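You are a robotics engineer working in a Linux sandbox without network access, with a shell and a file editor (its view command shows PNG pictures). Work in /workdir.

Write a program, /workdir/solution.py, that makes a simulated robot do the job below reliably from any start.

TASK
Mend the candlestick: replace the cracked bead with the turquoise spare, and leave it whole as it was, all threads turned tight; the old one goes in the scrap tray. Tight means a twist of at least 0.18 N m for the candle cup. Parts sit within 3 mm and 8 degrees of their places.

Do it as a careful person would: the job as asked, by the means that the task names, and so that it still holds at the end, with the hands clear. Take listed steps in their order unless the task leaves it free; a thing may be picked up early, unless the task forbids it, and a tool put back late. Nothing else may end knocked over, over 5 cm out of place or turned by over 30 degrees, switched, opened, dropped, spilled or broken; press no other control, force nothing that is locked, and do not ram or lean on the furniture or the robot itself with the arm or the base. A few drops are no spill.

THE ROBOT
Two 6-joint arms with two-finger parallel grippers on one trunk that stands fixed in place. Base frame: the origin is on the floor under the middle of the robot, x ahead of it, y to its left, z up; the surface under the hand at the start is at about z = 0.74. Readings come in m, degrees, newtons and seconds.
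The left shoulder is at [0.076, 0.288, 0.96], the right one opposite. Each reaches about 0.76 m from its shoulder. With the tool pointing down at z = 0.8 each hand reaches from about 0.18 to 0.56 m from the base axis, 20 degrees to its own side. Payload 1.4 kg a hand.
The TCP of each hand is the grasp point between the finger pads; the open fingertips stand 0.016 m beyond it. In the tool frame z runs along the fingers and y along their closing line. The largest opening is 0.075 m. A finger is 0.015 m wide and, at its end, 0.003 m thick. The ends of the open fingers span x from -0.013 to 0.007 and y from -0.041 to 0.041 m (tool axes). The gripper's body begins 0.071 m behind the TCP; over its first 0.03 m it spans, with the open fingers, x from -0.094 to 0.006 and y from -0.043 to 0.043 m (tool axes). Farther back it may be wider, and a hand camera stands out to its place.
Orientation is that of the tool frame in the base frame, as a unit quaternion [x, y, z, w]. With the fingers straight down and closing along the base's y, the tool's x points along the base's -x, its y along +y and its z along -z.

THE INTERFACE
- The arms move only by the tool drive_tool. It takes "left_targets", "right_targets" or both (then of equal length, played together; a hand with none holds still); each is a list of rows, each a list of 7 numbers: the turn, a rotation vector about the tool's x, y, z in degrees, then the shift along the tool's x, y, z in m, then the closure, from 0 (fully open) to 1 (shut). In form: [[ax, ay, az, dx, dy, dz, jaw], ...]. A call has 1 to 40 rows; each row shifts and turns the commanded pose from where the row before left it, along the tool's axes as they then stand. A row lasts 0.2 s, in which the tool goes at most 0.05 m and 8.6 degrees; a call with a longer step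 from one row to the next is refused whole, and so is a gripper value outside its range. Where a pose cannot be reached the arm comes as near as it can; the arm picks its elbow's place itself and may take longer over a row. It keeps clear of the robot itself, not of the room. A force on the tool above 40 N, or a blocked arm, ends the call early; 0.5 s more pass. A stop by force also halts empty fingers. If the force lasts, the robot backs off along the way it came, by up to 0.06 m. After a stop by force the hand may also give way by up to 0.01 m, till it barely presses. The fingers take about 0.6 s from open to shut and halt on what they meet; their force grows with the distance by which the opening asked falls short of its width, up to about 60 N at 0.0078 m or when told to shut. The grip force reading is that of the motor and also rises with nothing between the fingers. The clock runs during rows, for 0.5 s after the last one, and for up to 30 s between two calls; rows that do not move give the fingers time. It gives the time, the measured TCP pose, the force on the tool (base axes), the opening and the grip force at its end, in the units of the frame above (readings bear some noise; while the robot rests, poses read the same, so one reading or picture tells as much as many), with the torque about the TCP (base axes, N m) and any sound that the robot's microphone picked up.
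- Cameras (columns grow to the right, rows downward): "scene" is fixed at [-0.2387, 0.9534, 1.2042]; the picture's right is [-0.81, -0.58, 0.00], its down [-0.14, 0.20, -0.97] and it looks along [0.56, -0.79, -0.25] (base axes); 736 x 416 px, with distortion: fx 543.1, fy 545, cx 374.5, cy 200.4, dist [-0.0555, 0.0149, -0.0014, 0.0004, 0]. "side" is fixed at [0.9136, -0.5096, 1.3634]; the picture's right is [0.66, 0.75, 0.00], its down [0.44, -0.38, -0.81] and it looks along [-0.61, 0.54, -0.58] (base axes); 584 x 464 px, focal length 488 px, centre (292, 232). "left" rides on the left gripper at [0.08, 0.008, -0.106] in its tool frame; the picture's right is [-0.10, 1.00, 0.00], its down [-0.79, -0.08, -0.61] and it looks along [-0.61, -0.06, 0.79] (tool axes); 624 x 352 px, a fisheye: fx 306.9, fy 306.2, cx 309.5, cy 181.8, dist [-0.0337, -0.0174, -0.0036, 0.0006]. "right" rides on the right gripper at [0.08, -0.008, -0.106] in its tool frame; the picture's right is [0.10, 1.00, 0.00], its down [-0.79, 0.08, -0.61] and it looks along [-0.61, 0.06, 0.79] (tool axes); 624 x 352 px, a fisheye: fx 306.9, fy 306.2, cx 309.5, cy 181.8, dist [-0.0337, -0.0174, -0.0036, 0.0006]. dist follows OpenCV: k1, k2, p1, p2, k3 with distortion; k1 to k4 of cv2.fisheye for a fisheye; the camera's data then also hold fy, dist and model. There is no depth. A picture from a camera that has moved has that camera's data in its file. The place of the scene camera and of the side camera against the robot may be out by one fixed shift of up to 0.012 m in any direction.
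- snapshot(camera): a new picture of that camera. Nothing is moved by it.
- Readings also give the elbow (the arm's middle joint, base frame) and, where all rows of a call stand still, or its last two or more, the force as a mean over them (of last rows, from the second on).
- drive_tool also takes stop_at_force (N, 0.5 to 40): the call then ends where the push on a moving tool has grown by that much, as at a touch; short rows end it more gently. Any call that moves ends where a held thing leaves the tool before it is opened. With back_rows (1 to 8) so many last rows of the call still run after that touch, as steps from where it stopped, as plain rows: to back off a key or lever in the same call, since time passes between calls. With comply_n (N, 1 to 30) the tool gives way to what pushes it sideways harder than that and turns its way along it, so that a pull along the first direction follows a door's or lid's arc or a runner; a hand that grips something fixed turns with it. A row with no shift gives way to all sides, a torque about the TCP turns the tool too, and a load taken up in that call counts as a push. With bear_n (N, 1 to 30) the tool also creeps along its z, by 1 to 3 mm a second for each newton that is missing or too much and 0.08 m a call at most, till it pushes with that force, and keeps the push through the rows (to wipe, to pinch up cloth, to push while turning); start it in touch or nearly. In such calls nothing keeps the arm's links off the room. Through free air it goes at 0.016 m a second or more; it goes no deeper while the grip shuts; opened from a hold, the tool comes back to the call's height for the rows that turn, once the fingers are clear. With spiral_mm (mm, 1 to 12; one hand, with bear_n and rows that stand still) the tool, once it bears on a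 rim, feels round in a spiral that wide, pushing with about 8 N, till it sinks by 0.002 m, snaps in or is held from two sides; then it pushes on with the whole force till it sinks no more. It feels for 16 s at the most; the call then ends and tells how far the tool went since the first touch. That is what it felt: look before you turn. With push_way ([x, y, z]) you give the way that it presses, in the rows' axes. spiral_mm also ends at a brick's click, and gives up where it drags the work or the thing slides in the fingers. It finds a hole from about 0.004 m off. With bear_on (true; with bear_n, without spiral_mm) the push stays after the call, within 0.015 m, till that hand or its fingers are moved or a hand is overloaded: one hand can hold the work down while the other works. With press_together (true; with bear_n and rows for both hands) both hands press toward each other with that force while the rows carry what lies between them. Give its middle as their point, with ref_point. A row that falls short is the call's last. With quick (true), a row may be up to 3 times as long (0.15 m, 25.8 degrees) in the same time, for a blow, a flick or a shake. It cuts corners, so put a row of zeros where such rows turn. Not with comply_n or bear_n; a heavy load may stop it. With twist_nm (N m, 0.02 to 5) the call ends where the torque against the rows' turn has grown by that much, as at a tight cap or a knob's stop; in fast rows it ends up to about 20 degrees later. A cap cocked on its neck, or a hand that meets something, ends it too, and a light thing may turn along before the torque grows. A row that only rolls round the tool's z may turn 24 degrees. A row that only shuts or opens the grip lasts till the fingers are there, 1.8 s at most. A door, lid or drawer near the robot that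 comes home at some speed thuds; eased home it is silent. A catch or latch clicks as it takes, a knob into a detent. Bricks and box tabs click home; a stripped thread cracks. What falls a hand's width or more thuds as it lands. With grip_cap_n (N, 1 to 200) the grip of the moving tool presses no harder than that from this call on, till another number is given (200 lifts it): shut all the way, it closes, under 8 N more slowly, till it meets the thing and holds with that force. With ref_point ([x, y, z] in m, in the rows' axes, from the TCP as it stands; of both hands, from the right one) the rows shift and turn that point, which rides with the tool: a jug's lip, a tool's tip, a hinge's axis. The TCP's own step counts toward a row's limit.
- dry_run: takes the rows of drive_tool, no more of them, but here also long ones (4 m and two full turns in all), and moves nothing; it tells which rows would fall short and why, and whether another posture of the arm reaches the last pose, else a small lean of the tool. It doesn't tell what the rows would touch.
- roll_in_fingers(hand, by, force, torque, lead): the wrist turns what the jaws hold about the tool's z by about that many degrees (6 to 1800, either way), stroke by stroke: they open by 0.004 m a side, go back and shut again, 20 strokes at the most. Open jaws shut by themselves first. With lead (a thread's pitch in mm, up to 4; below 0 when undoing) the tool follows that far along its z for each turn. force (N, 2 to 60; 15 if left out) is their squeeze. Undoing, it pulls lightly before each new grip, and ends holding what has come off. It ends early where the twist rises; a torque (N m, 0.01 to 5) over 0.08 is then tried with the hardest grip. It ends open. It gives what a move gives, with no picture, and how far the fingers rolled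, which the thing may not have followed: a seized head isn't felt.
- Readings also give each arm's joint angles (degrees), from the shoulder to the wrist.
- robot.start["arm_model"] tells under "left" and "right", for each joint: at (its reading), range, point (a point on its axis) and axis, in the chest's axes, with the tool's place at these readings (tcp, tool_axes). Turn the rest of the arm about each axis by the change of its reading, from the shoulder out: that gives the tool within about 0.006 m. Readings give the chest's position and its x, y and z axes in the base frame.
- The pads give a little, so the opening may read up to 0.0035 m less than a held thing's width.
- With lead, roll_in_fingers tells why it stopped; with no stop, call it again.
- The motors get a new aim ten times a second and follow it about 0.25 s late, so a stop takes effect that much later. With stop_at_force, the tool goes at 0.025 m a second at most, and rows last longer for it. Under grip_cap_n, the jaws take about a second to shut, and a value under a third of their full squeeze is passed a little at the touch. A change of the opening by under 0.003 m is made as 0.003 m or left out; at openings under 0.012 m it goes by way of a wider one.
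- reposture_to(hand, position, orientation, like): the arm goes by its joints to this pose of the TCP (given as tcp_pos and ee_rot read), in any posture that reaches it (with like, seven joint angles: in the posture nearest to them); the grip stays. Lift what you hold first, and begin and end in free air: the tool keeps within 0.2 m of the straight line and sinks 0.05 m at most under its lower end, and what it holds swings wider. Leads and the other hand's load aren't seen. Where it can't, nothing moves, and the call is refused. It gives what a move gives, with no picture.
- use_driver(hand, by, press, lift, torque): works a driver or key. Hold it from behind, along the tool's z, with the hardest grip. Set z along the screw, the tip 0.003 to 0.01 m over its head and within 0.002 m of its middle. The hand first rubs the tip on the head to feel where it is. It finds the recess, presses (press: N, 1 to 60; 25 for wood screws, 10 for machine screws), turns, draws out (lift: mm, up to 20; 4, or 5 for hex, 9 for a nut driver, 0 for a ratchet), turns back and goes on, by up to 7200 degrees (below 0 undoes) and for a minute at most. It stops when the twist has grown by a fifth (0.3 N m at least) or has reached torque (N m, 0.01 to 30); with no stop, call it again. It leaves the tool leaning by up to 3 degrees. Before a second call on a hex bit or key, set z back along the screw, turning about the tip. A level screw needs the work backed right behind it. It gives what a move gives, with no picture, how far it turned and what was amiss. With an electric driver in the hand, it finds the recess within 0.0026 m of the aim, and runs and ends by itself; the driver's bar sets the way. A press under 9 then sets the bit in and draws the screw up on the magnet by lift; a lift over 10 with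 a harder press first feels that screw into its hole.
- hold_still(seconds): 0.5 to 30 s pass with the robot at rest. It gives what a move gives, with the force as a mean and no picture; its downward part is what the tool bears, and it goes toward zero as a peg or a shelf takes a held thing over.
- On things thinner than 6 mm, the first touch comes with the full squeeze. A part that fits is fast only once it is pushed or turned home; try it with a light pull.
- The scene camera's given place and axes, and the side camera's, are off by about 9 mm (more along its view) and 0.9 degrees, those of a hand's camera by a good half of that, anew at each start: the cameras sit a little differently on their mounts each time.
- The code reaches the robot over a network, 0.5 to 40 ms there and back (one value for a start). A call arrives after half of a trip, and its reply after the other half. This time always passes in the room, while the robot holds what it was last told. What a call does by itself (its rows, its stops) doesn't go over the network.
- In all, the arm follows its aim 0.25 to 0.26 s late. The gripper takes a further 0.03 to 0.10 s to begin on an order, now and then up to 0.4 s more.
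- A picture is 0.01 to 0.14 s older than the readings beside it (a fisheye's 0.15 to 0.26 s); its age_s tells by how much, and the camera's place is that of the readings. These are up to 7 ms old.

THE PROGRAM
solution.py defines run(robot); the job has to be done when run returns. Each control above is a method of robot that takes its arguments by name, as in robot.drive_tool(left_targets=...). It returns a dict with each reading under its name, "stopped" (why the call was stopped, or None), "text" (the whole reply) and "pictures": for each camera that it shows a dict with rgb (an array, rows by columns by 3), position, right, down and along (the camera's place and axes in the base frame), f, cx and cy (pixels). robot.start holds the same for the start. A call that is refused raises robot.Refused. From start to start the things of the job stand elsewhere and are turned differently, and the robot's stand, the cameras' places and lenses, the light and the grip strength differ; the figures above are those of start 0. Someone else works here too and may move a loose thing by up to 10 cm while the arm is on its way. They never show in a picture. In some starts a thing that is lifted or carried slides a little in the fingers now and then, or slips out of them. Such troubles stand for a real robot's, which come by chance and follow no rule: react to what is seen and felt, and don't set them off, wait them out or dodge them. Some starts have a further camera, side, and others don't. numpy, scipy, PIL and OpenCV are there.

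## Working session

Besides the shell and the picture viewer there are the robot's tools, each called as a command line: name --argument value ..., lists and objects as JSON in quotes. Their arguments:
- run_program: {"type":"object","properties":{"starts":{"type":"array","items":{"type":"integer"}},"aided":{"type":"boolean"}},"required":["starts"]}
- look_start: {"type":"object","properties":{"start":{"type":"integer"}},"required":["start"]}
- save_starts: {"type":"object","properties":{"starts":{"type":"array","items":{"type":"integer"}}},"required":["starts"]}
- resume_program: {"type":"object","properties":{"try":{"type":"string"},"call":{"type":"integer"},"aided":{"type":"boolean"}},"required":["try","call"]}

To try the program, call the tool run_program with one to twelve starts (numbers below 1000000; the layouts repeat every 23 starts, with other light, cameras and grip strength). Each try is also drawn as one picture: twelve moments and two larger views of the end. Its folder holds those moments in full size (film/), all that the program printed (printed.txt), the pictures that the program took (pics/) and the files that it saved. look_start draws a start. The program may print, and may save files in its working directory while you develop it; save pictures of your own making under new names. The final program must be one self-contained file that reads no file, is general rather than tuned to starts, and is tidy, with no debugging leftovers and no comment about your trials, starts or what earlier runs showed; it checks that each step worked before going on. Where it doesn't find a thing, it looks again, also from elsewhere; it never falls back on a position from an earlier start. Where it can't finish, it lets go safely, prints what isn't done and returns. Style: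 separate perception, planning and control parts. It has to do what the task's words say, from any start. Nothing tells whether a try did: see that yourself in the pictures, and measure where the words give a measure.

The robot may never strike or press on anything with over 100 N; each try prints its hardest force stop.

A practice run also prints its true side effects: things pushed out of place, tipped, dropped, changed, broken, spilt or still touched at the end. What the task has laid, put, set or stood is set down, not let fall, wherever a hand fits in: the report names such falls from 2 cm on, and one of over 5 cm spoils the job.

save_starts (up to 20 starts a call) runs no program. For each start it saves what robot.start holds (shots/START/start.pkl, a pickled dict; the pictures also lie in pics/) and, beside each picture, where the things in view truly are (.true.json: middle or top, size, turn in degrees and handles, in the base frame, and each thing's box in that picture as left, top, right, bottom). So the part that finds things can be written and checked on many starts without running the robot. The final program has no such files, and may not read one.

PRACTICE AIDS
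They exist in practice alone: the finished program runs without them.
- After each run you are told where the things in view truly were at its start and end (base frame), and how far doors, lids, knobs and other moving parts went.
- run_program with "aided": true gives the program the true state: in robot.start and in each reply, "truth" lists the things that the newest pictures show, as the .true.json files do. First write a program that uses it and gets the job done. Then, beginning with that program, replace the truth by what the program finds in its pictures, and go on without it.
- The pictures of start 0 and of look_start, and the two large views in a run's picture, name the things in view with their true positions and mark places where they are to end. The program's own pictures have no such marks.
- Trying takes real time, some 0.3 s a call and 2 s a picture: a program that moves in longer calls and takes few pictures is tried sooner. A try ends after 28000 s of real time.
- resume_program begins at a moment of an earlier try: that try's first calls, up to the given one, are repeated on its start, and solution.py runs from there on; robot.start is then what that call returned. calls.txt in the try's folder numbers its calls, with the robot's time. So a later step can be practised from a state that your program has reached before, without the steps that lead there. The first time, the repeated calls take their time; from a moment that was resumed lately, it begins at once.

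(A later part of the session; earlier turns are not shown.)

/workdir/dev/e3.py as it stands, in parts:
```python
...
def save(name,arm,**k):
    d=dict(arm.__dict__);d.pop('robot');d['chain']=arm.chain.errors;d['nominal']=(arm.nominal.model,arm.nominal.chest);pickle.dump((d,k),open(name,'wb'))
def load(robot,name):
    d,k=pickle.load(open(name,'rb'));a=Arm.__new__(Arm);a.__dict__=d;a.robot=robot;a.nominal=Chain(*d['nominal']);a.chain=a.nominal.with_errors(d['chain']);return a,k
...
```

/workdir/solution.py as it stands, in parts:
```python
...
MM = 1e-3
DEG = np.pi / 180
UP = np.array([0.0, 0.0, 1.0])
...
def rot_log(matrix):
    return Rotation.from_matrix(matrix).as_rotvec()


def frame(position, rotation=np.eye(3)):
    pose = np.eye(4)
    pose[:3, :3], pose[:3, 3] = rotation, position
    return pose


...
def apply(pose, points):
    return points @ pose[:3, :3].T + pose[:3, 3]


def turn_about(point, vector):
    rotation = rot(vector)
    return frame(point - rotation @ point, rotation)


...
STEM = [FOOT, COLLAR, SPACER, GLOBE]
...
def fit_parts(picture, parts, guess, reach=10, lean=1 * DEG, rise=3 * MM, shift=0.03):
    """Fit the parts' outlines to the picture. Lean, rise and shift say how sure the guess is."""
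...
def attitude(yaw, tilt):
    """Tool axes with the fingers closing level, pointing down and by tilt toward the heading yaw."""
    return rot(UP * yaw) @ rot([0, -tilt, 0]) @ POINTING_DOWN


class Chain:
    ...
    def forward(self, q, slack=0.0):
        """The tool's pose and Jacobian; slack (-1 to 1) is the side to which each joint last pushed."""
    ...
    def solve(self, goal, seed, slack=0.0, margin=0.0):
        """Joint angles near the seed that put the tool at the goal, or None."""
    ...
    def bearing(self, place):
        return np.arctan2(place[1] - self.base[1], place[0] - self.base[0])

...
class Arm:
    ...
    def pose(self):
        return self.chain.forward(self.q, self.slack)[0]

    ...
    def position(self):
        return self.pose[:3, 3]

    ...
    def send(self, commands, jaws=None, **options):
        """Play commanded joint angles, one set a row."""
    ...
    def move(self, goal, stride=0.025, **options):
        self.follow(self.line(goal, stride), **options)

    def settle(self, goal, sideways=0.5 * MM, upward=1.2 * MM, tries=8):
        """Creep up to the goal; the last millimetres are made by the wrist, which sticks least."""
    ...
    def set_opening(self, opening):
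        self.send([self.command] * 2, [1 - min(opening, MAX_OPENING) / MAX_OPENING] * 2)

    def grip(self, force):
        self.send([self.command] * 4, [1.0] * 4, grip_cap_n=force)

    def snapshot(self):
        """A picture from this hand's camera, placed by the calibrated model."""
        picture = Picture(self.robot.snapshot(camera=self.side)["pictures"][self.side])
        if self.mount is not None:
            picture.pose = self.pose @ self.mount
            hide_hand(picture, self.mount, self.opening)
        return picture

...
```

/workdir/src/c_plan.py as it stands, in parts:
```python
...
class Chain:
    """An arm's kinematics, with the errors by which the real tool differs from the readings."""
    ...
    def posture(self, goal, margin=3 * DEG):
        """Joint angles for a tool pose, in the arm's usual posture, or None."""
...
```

resume_program --try "020_start10" --call 994 --aided true

```text
start 10: the program ran to its end; ended at 1326 s after 36 calls; force stops 0; side effects: none; picture: runs/021_start10/film.png
truly, at the start (base frame, m): candlestick foot middle [0.474, -0.112, 0.814], turned 50.0 degrees; brass spacer middle [0.474, -0.112, 0.78], turned 50.0 degrees; lapis globe middle [0.474, -0.112, 0.804], turned 50.0 degrees; turquoise spare middle [0.382, -0.258, 0.759], turned 95.0 degrees; howlite rondelle middle [0.474, -0.112, 0.86], turned 50.0 degrees; drip pan middle [0.474, -0.112, 0.873], turned 50.0 degrees; candle cup middle [0.474, -0.112, 0.896], turned 50.0 degrees; cracked bead middle [0.474, -0.112, 0.838], turned 50.0 degrees; scrap tray top [0.391, 0.233, 0.744], turned -81.0 degrees; scrap tray middle [0.391, 0.233, 0.755], turned -81.0 degrees; malachite spare middle [0.388, -0.321, 0.756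], turned 95.0 degrees; spares dish middle [0.388, -0.317, 0.746], turned -85.0 degrees; amethyst spare middle [0.394, -0.381, 0.756], turned 95.0 degrees; polishing cloth middle [0.53, 0.5, 0.758], its own corners [[0.582, 0.576, 0.741], [0.531, 0.583, 0.748], [0.507, 0.406, 0.741], [0.613, 0.486, 0.753]], 29% lying open
truly, at the end (base frame, m): candlestick foot middle [0.476, -0.11, 0.814], turned 32.0 degrees; brass spacer middle [0.477, -0.11, 0.78], turned 33.0 degrees; lapis globe middle [0.477, -0.11, 0.804], turned 33.0 degrees; turquoise spare middle [0.477, -0.11, 0.838], turned 91.0 degrees; howlite rondelle middle [0.477, -0.11, 0.86], turned 33.0 degrees; drip pan middle [0.477, -0.11, 0.873], turned 33.0 degrees; candle cup middle [0.476, -0.11, 0.896], turned -13.0 degrees; cracked bead middle [0.394, 0.038, 0.755], turned 76.0 degrees; scrap tray top [0.391, 0.233, 0.744], turned -81.0 degrees; candlestick leaflet middle [0.693, -0.095, 0.873], turned -96.0 degrees; malachite spare middle [0.388, -0.321, 0.756], turned 95.0 degrees; spares dish middle [0.388, -0.317, 0.746], turned -85.0 degrees; scrap tray middle [0.391, 0.233, 0.755], turned -81.0 degrees; amethyst spare middle [0.394, -0.381, 0.756], turned 95.0 degrees; polishing cloth middle [0.53, 0.5, 0.758], its own corners [[0.582, 0.576, 0.741], [0.531, 0.583, 0.748], [0.507, 0.406, 0.741], [0.613, 0.486, 0.753]], 29% lying open
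5 0 dq [ 0.06 -0.01  0.24 -0.17  0.01  0.02] F [-2.7 -0.8  3.1] T [ 0.   -0.02 -0.02] ([32.0, -17.0], [0.476, -0.11, 0.896], 0)
10 0 dq [ 0.11  0.11  0.24 -0.18  0.03 -0.02] F [1.8 1.6 9.5] T [-0.01  0.14  0.01] ([32.0, -17.0], [0.476, -0.11, 0.896], 0)
15 0 dq [ 0.12  0.23  0.3  -0.27 -0.08 -0.05] F [ 3.2  1.5 14.6] T [-0.09  0.17 -0.04] ([32.0, -17.0], [0.476, -0.11, 0.896], 0)
20 0 dq [ 0.11  0.48  0.12  0.02 -0.09 -0.06] F [-0.5  1.  18.1] T [-0.06  0.05 -0.01] ([33.0, -17.0], [0.476, -0.11, 0.896], 0)
20 0.1 dq [ 0.07  0.48  0.12  0.02 -0.08  0.02] F [ 0.6  1.6 18.7] T [-0.07  0.08  0.04] ([33.0, -17.0], [0.476, -0.11, 0.896], 0)
20 0.2 dq [0.07 0.48 0.12 0.02 0.03 0.08] F [ 1.3  0.8 17.4] T [-0.1   0.14  0.06] ([33.0, -17.0], [0.476, -0.11, 0.896], 0)
20 0.3 dq [ 0.04  0.5   0.16 -0.05  0.1   0.56] F [ 0.5  1.4 17.9] T [-0.12  0.1   0.11] ([32.0, -17.0], [0.476, -0.11, 0.896], 0)
20 0.4 dq [ 0.02  0.49  0.23 -0.08  0.23  1.04] F [-0.9  0.1 18.7] T [-0.1   0.12  0.16] ([32.0, -17.0], [0.476, -0.11, 0.896], 0)
20 0.5 dq [-0.    0.5   0.22 -0.1   0.27  1.46] F [-0.1  0.8 17. ] T [-0.13  0.08  0.2 ] ([32.0, -17.0], [0.476, -0.11, 0.896], 0)
20 0.6 dq [-0.    0.5   0.24 -0.17  0.4   1.95] F [ 1.   0.1 17.7] T [-0.13  0.09  0.1 ] ([32.0, -17.0], [0.476, -0.11, 0.896], 0)
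20 0.8 dq [-0.04  0.5   0.32 -0.28  0.69  3.19] F [ 1.   0.9 19.1] T [-0.11  0.08  0.2 ] ([32.0, -17.0], [0.476, -0.11, 0.896], 0)
20 1 dq [-0.11  0.53  0.33 -0.3   0.81  4.09] F [-0.9  2.5 18.4] T [-0.14  0.08  0.18] ([32.0, -17.0], [0.476, -0.11, 0.896], 0)
20 1.3 dq [-0.26  0.56  0.35 -0.32  1.03  5.86] F [-0.2  1.6 17.9] T [-0.19  0.01  0.18] ([32.0, -17.0], [0.476, -0.11, 0.896], 0)
20 0 dq [ 0.04  0.53  0.4  -0.34 -0.    1.55] F [ 1.7  2.5 17.9] T [-0.23 -0.01 -0.19] ([32.0, -13.0], [0.476, -0.11, 0.896], 0)
0 0 dq [ 0.1   0.1   0.16 -0.23  0.13  1.45] F [-2.9 -2.2  0.2] T [ 0.08 -0.15 -0.14] ([32.0, -13.0], [0.476, -0.11, 0.896], 0)
[array([-66.04,   0.09]), array([-79.7 ,   0.08]), array([-82.26,   0.16]), array([-22.29,   0.55]), array([-10.76,  -0.04]), array([-6.13,  0.01])]
([32.0, -13.0], [0.476, -0.11, 0.896], 0)
```

```bash
cd /workdir; head -5 runs/021_start10/printed.txt
```

```text
5 0 dq [ 0.06 -0.01  0.24 -0.17  0.01  0.02] F [-2.7 -0.8  3.1] T [ 0.   -0.02 -0.02] ([32.0, -17.0], [0.476, -0.11, 0.896], 0)
10 0 dq [ 0.11  0.11  0.24 -0.18  0.03 -0.02] F [1.8 1.6 9.5] T [-0.01  0.14  0.01] ([32.0, -17.0], [0.476, -0.11, 0.896], 0)
15 0 dq [ 0.12  0.23  0.3  -0.27 -0.08 -0.05] F [ 3.2  1.5 14.6] T [-0.09  0.17 -0.04] ([32.0, -17.0], [0.476, -0.11, 0.896], 0)
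20 0 dq [ 0.11  0.48  0.12  0.02 -0.09 -0.06] F [-0.5  1.  18.1] T [-0.06  0.05 -0.01] ([33.0, -17.0], [0.476, -0.11, 0.896], 0)
20 0.1 dq [ 0.07  0.48  0.12  0.02 -0.08  0.02] F [ 0.6  1.6 18.7] T [-0.07  0.08  0.04] ([33.0, -17.0], [0.476, -0.11, 0.896], 0)
```

```bash
cd /workdir
cat > dev/e4.py <<'EOF'
def run(robot):
    arm,k=load(robot,'/workdir/runs/020_start10/a.pkl');foot=k['foot'];b=arm.chain.bearing(foot)
    ST=STEM+[SPARE,RONDELLE,PAN];KP=np.array([80,80,80,10,10,10.]);D=[]
    def yaws():
        T={t['name']:t for t in robot.snapshot(camera='side')['truth'] if 'centre' in t}
        return [T[n]['yaw'] for n in('candlestick foot','candle cup')]
    G=lambda yaw,dz=0: frame(foot+UP*(.139+.024+dz),attitude(b+yaw*DEG,14*DEG))
    for N in(0,6,12,18):
        f=fit_parts(arm.snapshot(),ST,frame(foot),8,.4*DEG,2.5*MM);foot[:2]=apply(f.pose,UP*.15)[:2]
        arm.move(G(15));arm.settle(G(15),.7*MM,1.5*MM,4);arm.grip(200);P0=arm.pose;y0=yaws();print('N',N,'grip',arm.squeeze,arm.opening,y0)
        for a in range(0,31,2):
            q=arm.chain.solve(turn_about(P0[:3,3],-UP*a*DEG)@P0,arm.q,arm.slack);J=arm.nominal.forward(q)[1]
            c=q-arm.sag+J.T@np.array([0,0,-N,0,0,0])/KP
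            arm.send(list(np.linspace(arm.command,c,3)[1:])+[c]*2);Y=yaws()
            t=-rot_log(arm.pose[:3,:3]@P0[:3,:3].T)[2]/DEG
            print(f'{a} t{t:.1f} Tz{arm.torque[2]:.2f} Fz{arm.force[2]:.0f} z{(arm.position[2]-P0[2,3])*1e3:.1f} {Y[0]-y0[0]:.0f},{Y[1]-y0[1]:.0f}',end=' | ')
            if abs(Y[0]-y0[0])>4 or t-abs(Y[1]-y0[1])>8: break
        print()
        arm.send([arm.q-arm.sag]*2);arm.set_opening(.045)
    print(yaws())
    save('a.pkl',arm,foot=foot)
EOF
cat src/*.py dev/e3.py dev/e4.py > solution.py
```

```text
(no output)
```

resume_program --try "020_start10" --call 994 --aided true

```text
start 10: the program ran to its end; ended at 1358 s after 85 calls; force stops 0; side effects: none; picture: runs/022_start10/film.png
truly, at the start (base frame, m): candlestick foot middle [0.474, -0.112, 0.814], turned 50.0 degrees; brass spacer middle [0.474, -0.112, 0.78], turned 50.0 degrees; lapis globe middle [0.474, -0.112, 0.804], turned 50.0 degrees; turquoise spare middle [0.382, -0.258, 0.759], turned 95.0 degrees; howlite rondelle middle [0.474, -0.112, 0.86], turned 50.0 degrees; drip pan middle [0.474, -0.112, 0.873], turned 50.0 degrees; candle cup middle [0.474, -0.112, 0.896], turned 50.0 degrees; cracked bead middle [0.474, -0.112, 0.838], turned 50.0 degrees; scrap tray top [0.391, 0.233, 0.744], turned -81.0 degrees; scrap tray middle [0.391, 0.233, 0.755], turned -81.0 degrees; malachite spare middle [0.388, -0.321, 0.756], turned 95.0 degrees; spares dish middle [0.388, -0.317, 0.746], turned -85.0 degrees; amethyst spare middle [0.394, -0.381, 0.756], turned 95.0 degrees; polishing cloth middle [0.53, 0.5, 0.758], its own corners [[0.582, 0.576, 0.741], [0.531, 0.583, 0.748], [0.507, 0.406, 0.741], [0.613, 0.486, 0.753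]], 29% lying open
truly, at the end (base frame, m): candlestick foot middle [0.474, -0.109, 0.814], turned 16.0 degrees; brass spacer middle [0.475, -0.109, 0.78], turned 16.0 degrees; lapis globe middle [0.475, -0.109, 0.804], turned 16.0 degrees; turquoise spare middle [0.474, -0.109, 0.838], turned 74.0 degrees; howlite rondelle middle [0.475, -0.109, 0.86], turned 16.0 degrees; drip pan middle [0.475, -0.109, 0.873], turned 16.0 degrees; candle cup middle [0.474, -0.109, 0.896], turned -46.0 degrees; cracked bead middle [0.394, 0.038, 0.755], turned 76.0 degrees; scrap tray top [0.391, 0.233, 0.744], turned -81.0 degrees; candlestick leaflet middle [0.693, -0.095, 0.873], turned -96.0 degrees; malachite spare middle [0.388, -0.321, 0.756], turned 95.0 degrees; spares dish middle [0.388, -0.317, 0.746], turned -85.0 degrees; scrap tray middle [0.391, 0.233, 0.755], turned -81.0 degrees; amethyst spare middle [0.394, -0.381, 0.756], turned 95.0 degrees; polishing cloth middle [0.53, 0.5, 0.758], its own corners [[0.582, 0.576, 0.741], [0.531, 0.583, 0.748], [0.507, 0.406, 0.741], [0.613, 0.486, 0.753]], 29% lying open
N 0 grip 58.9 0.0273 [32.0, -17.0]
0 t-0.0 Tz-0.03 Fz0 z-0.1 0,0 | 2 t0.6 Tz0.12 Fz2 z0.0 0,0 | 4 t2.4 Tz0.21 Fz0 z-0.0 -2,-2 | 6 t4.4 Tz0.19 Fz0 z-0.0 -3,-4 | 8 t6.4 Tz0.21 Fz1 z-0.0 -5,-6 | 
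N 6 grip 58.6 0.0276 [27.0, -23.0]
0 t-0.1 Tz0.03 Fz4 z-1.4 0,0 | 2 t0.3 Tz0.24 Fz5 z-1.2 0,0 | 4 t2.1 Tz0.30 Fz5 z-1.4 -2,-2 | 6 t3.7 Tz0.31 Fz4 z-1.3 -3,-3 | 8 t5.8 Tz0.25 Fz5 z-1.2 -4,-5 | 10 t7.8 Tz0.29 Fz4 z-1.4 -5,-7 | 
N 12 grip 58.9 0.0273 [22.0, -30.0]
0 t-0.1 Tz0.03 Fz13 z-2.1 0,-1 | 2 t0.2 Tz0.21 Fz12 z-2.2 0,-1 | 4 t1.7 Tz0.32 Fz12 z-2.3 0,-2 | 6 t3.7 Tz0.35 Fz12 z-2.2 0,-4 | 8 t5.3 Tz0.37 Fz11 z-2.3 -1,-6 | 10 t7.5 Tz0.37 Fz10 z-2.4 -2,-8 | 12 t9.3 Tz0.32 Fz10 z-2.3 -3,-10 | 14 t11.3 Tz0.39 Fz10 z-2.4 -4,-12 | 16 t13.1 Tz0.44 Fz12 z-2.5 -6,-13 | 
N 18 grip 59.0 0.0273 [16.0, -43.0]
0 t-0.1 Tz-0.06 Fz15 z-3.9 0,0 | 2 t0.7 Tz0.15 Fz16 z-4.1 0,0 | 4 t2.9 Tz0.16 Fz15 z-4.3 0,0 | 6 t4.8 Tz0.11 Fz15 z-4.8 0,0 | 8 t6.3 Tz0.19 Fz16 z-5.0 0,0 | 10 t7.8 Tz0.32 Fz15 z-5.2 0,-1 | 12 t9.3 Tz0.43 Fz15 z-5.2 0,-2 | 14 t11.0 Tz0.46 Fz14 z-5.3 0,-3 | 
[16.0, -46.0]
```

```bash
cd /workdir
python3 - <<'EOF'
import cv2,glob,numpy as np
ims=[]
for s in (0,2,6,8,13,15,20,24,27,31,36,38):
    im=cv2.imread(glob.glob(f'shots/{s}/pics/*right.png')[0]);im=cv2.resize(im,None,fx=.75,fy=.75,interpolation=cv2.INTER_AREA);cv2.putText(im,str(s),(4,20),0,.7,(0,255,255),2);ims.append(im)
cv2.imwrite('pics/z.png',np.vstack([np.hstack(ims[i:i+3]) for i in range(0,12,3)]))
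EOF
cat > dev/t3.py <<'EOF'
from dev.show import *
S=src();globals().update({k:v for k,v in S.items() if k[0]!='_'});np.set_printoptions(precision=2,suppress=True,linewidth=200)
st=pickle.load(open('shots/10/start.pkl','rb'));ch=Chain(st['arm_model']['right'],frame([0,0,.96]));print(np.degrees(ch.limits))
for z in(.762,.83,.903,.96):
    print(z,end=' ')
    for t in(0,5,10,14,18,22,26,30,35):
        ok=[r for r in np.arange(.1,.8,.01) if ch.posture(frame(np.r_[ch.base[0]+r,ch.base[1],z],attitude(0,t*DEG)),6*DEG) is not None]
        print(f't{t}:{ok[0]:.2f}-{ok[-1]:.2f}' if ok else '-',end=' ')
    print()
for t in(8,14,18,22):
    print('tilt',t,end=' ')
    for r in(.28,.32,.4,.44,.46,.48,.5,.52,.54):
        ok=[y for y in range(0,100,5) if ch.posture(frame(np.r_[ch.base[0]+r,ch.base[1],.905],attitude(y*DEG,t*DEG)),6*DEG) is not None]
        print(f'{r}:{ok[-1] if ok else None}',end=' ')
    print()
EOF
python3 -m dev.t3
```

```text
[[-148.  -88.    2.  -88.    2. -118.]
 [ 173.  118.  175.   88.  178.  118.]]
0.762 t0:0.10-0.48 t5:0.10-0.50 t10:0.12-0.52 t14:0.14-0.54 t18:0.16-0.56 t22:0.18-0.57 t26:0.20-0.59 t30:0.21-0.61 t35:0.24-0.63 
0.83 t0:0.10-0.47 t5:0.10-0.49 t10:0.10-0.51 t14:0.10-0.53 t18:0.10-0.54 t22:0.10-0.56 t26:0.13-0.58 t30:0.16-0.60 t35:0.19-0.62 
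0.903 t0:0.10-0.43 t5:0.10-0.46 t10:0.10-0.49 t14:0.10-0.50 t18:0.10-0.52 t22:0.10-0.54 t26:0.10-0.56 t30:0.10-0.58 t35:0.10-0.60 
0.96 t0:0.10-0.38 t5:0.10-0.42 t10:0.10-0.45 t14:0.10-0.48 t18:0.10-0.50 t22:0.10-0.51 t26:0.10-0.53 t30:0.10-0.55 t35:0.10-0.58 
tilt 8 0.28:95 0.32:95 0.4:95 0.44:95 0.46:95 0.48:80 0.5:None 0.52:None 0.54:None 
tilt 14 0.28:95 0.32:95 0.4:95 0.44:95 0.46:95 0.48:85 0.5:60 0.52:None 0.54:None 
tilt 18 0.28:95 0.32:95 0.4:95 0.44:95 0.46:95 0.48:85 0.5:70 0.52:35 0.54:None 
tilt 22 0.28:95 0.32:95 0.4:95 0.44:95 0.46:95 0.48:85 0.5:75 0.52:55 0.54:20 
```

View /workdir/pics/z.png

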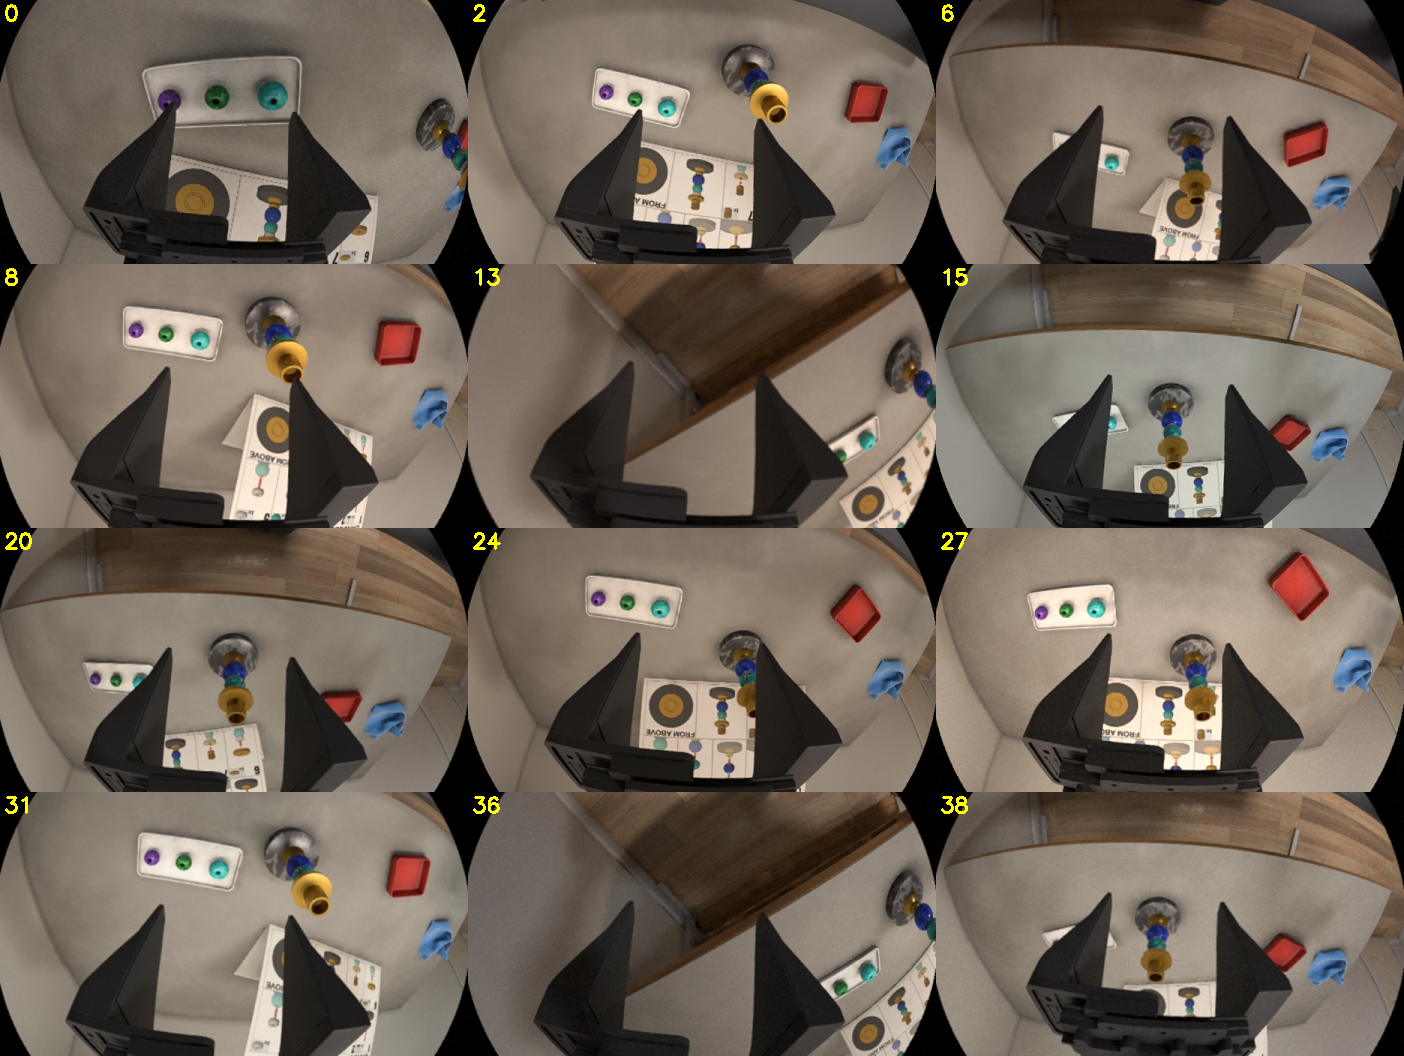

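```bash
cd /workdir && ls && ls src dev && wc -l src/*.py dev/e3.py dev/e4.py && cat src/a_base.py
```

```text
a1.py
a10.py
a11.py
a2.py
a3.py
a4.py
a5.py
a6.py
a7.py
a8.py
a9.py
dev
lst.py
pics
runs
shots
solution.py
src
start0
dev:
cal0.py
e1.py
e2.py
e3.py
e3b.py
e4.py
edges.pkl
lay.py
lib0.py
obs10.pkl
obs44.pkl
obs8.pkl
plot.py
show.py
t1.py
t2.py
t3.py
vis0.py

src:
a_base.py
b_see.py
c_plan.py
d_arm.py
  120 src/a_base.py
  287 src/b_see.py
  111 src/c_plan.py
  159 src/d_arm.py
   75 dev/e3.py
   21 dev/e4.py
  773 total
"""Mend the candlestick: swap its cracked bead for the turquoise spare.

The file has four parts: the shapes of the things, perception (contour fits in the
pictures), planning (arm model, calibration, clearance) and control (arm moves and the job).
Lengths are in metres and angles in radians unless a name or comment says otherwise.
"""
from collections import namedtuple

import cv2
import numpy as np
from scipy.spatial.transform import Rotation

MM = 1e-3
DEG = np.pi / 180
UP = np.array([0.0, 0.0, 1.0])
TABLE_Z = 0.74          # rough height of the table; calibration refines it
MAX_OPENING = 0.075


class Trouble(Exception):
    """A step could not be done."""


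def rot(vector):
    return Rotation.from_rotvec(vector).as_matrix()


def rot_log(matrix):
    return Rotation.from_matrix(matrix).as_rotvec()


def frame(position, rotation=np.eye(3)):
    pose = np.eye(4)
    pose[:3, :3], pose[:3, 3] = rotation, position
    return pose


def inverse(pose):
    return frame(-pose[:3, :3].T @ pose[:3, 3], pose[:3, :3].T)


def apply(pose, points):
    return points @ pose[:3, :3].T + pose[:3, 3]


def turn_about(point, vector):
    rotation = rot(vector)
    return frame(point - rotation @ point, rotation)


def unit(vectors):
    return vectors / (np.linalg.norm(vectors, axis=-1, keepdims=True) + 1e-12)


def ramp(value, zero, one):
    return np.clip((value - zero) / (one - zero), 0, 1)


def heading(angle):
    return np.array([np.cos(angle), np.sin(angle), 0.0])


def flat_distance(a, b):
    return np.linalg.norm((np.asarray(a) - b)[..., :2], axis=-1)


def angle_between(a, b):
    return np.arccos(np.clip(unit(a) @ unit(b), -1, 1))


# ======================================================================================
# Shapes
# ======================================================================================

RING = np.linspace(0, 2 * np.pi, 72, endpoint=False)


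def rings(profile):
    """Points of the surface that a profile of (radius, height) pairs sweeps round z."""
    r, z = np.asarray(profile, float).T
    return np.stack([np.outer(r, np.cos(RING)), np.outer(r, np.sin(RING)),
                     np.outer(z, np.ones_like(RING))], -1).reshape(-1, 3)


def ball_profile(diameter, height):
    z = diameter / 2 * np.sin(np.linspace(-1, 1, 13) * np.arcsin(height / diameter))
    return np.c_[np.sqrt(diameter ** 2 / 4 - z ** 2), z + height / 2]


class Part:
    """A convex turned part. Its frame lies in the middle of its underside; sizes come in mm."""

    def __init__(self, name, profile, colour, seat, hole=None):
        profile = np.array(profile, float) * MM
        self.name, self.colour = name, colour
        self.seat = seat * MM                       # height of its underside in the candlestick
        self.radius, self.height = profile.max(0)
        self.surface = rings(profile)
        self.hole = None if hole is None else rings([np.array(hole) * MM])


FOOT = Part("foot", [(49, 0), (50, 1), (50, 20), (48, 22)], "dark", 0)
COLLAR = Part("collar", [(22, 0), (20, 5), (12, 12)], "brass", 22)
SPACER = Part("brass spacer", ball_profile(28, 12), "brass", 34)
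GLOBE = Part("lapis globe", ball_profile(44, 37), "blue", 46)
CRACKED = Part("cracked bead", ball_profile(36, 30), "teal", 83, (3.5, 30))
SPARE = Part("turquoise spare", ball_profile(36, 30), "teal", 83, (3.5, 30))
RONDELLE = Part("rondelle", ball_profile(29, 14), "pale", 113, (3.5, 14))
PAN = Part("drip pan", [(12, 0), (28, 3), (28, 12)], "brass", 127, (3.7, 12))
CUP = Part("candle cup", [(10, 0), (13.5, 3), (14, 18), (14, 34)], "brass", 139, (11, 34))
STEM = [FOOT, COLLAR, SPACER, GLOBE]
ROD_TOP = 148 * MM

# Outline of one finger as its camera sees it, from the outer heel over the tip to the inner
# heel (tool axes; y counts from the pad).
FINGER = MM * np.array([[7.7, 22.7, -50.6], [7.5, 7.5, -13.6], [7.4, 2.7, 14.1], [6.7, 0, 14.0],
                        [-3.8, 0, 13.9], [-16.5, 0, 0.6], [-38.5, 0, -33.2]])
FINGER_HEEL = MM * np.array([[8, 27, -57], [8, 29, -68], [8, -1, -68], [-60, -1, -68]])
FINGER_REACH = 16 * MM
```

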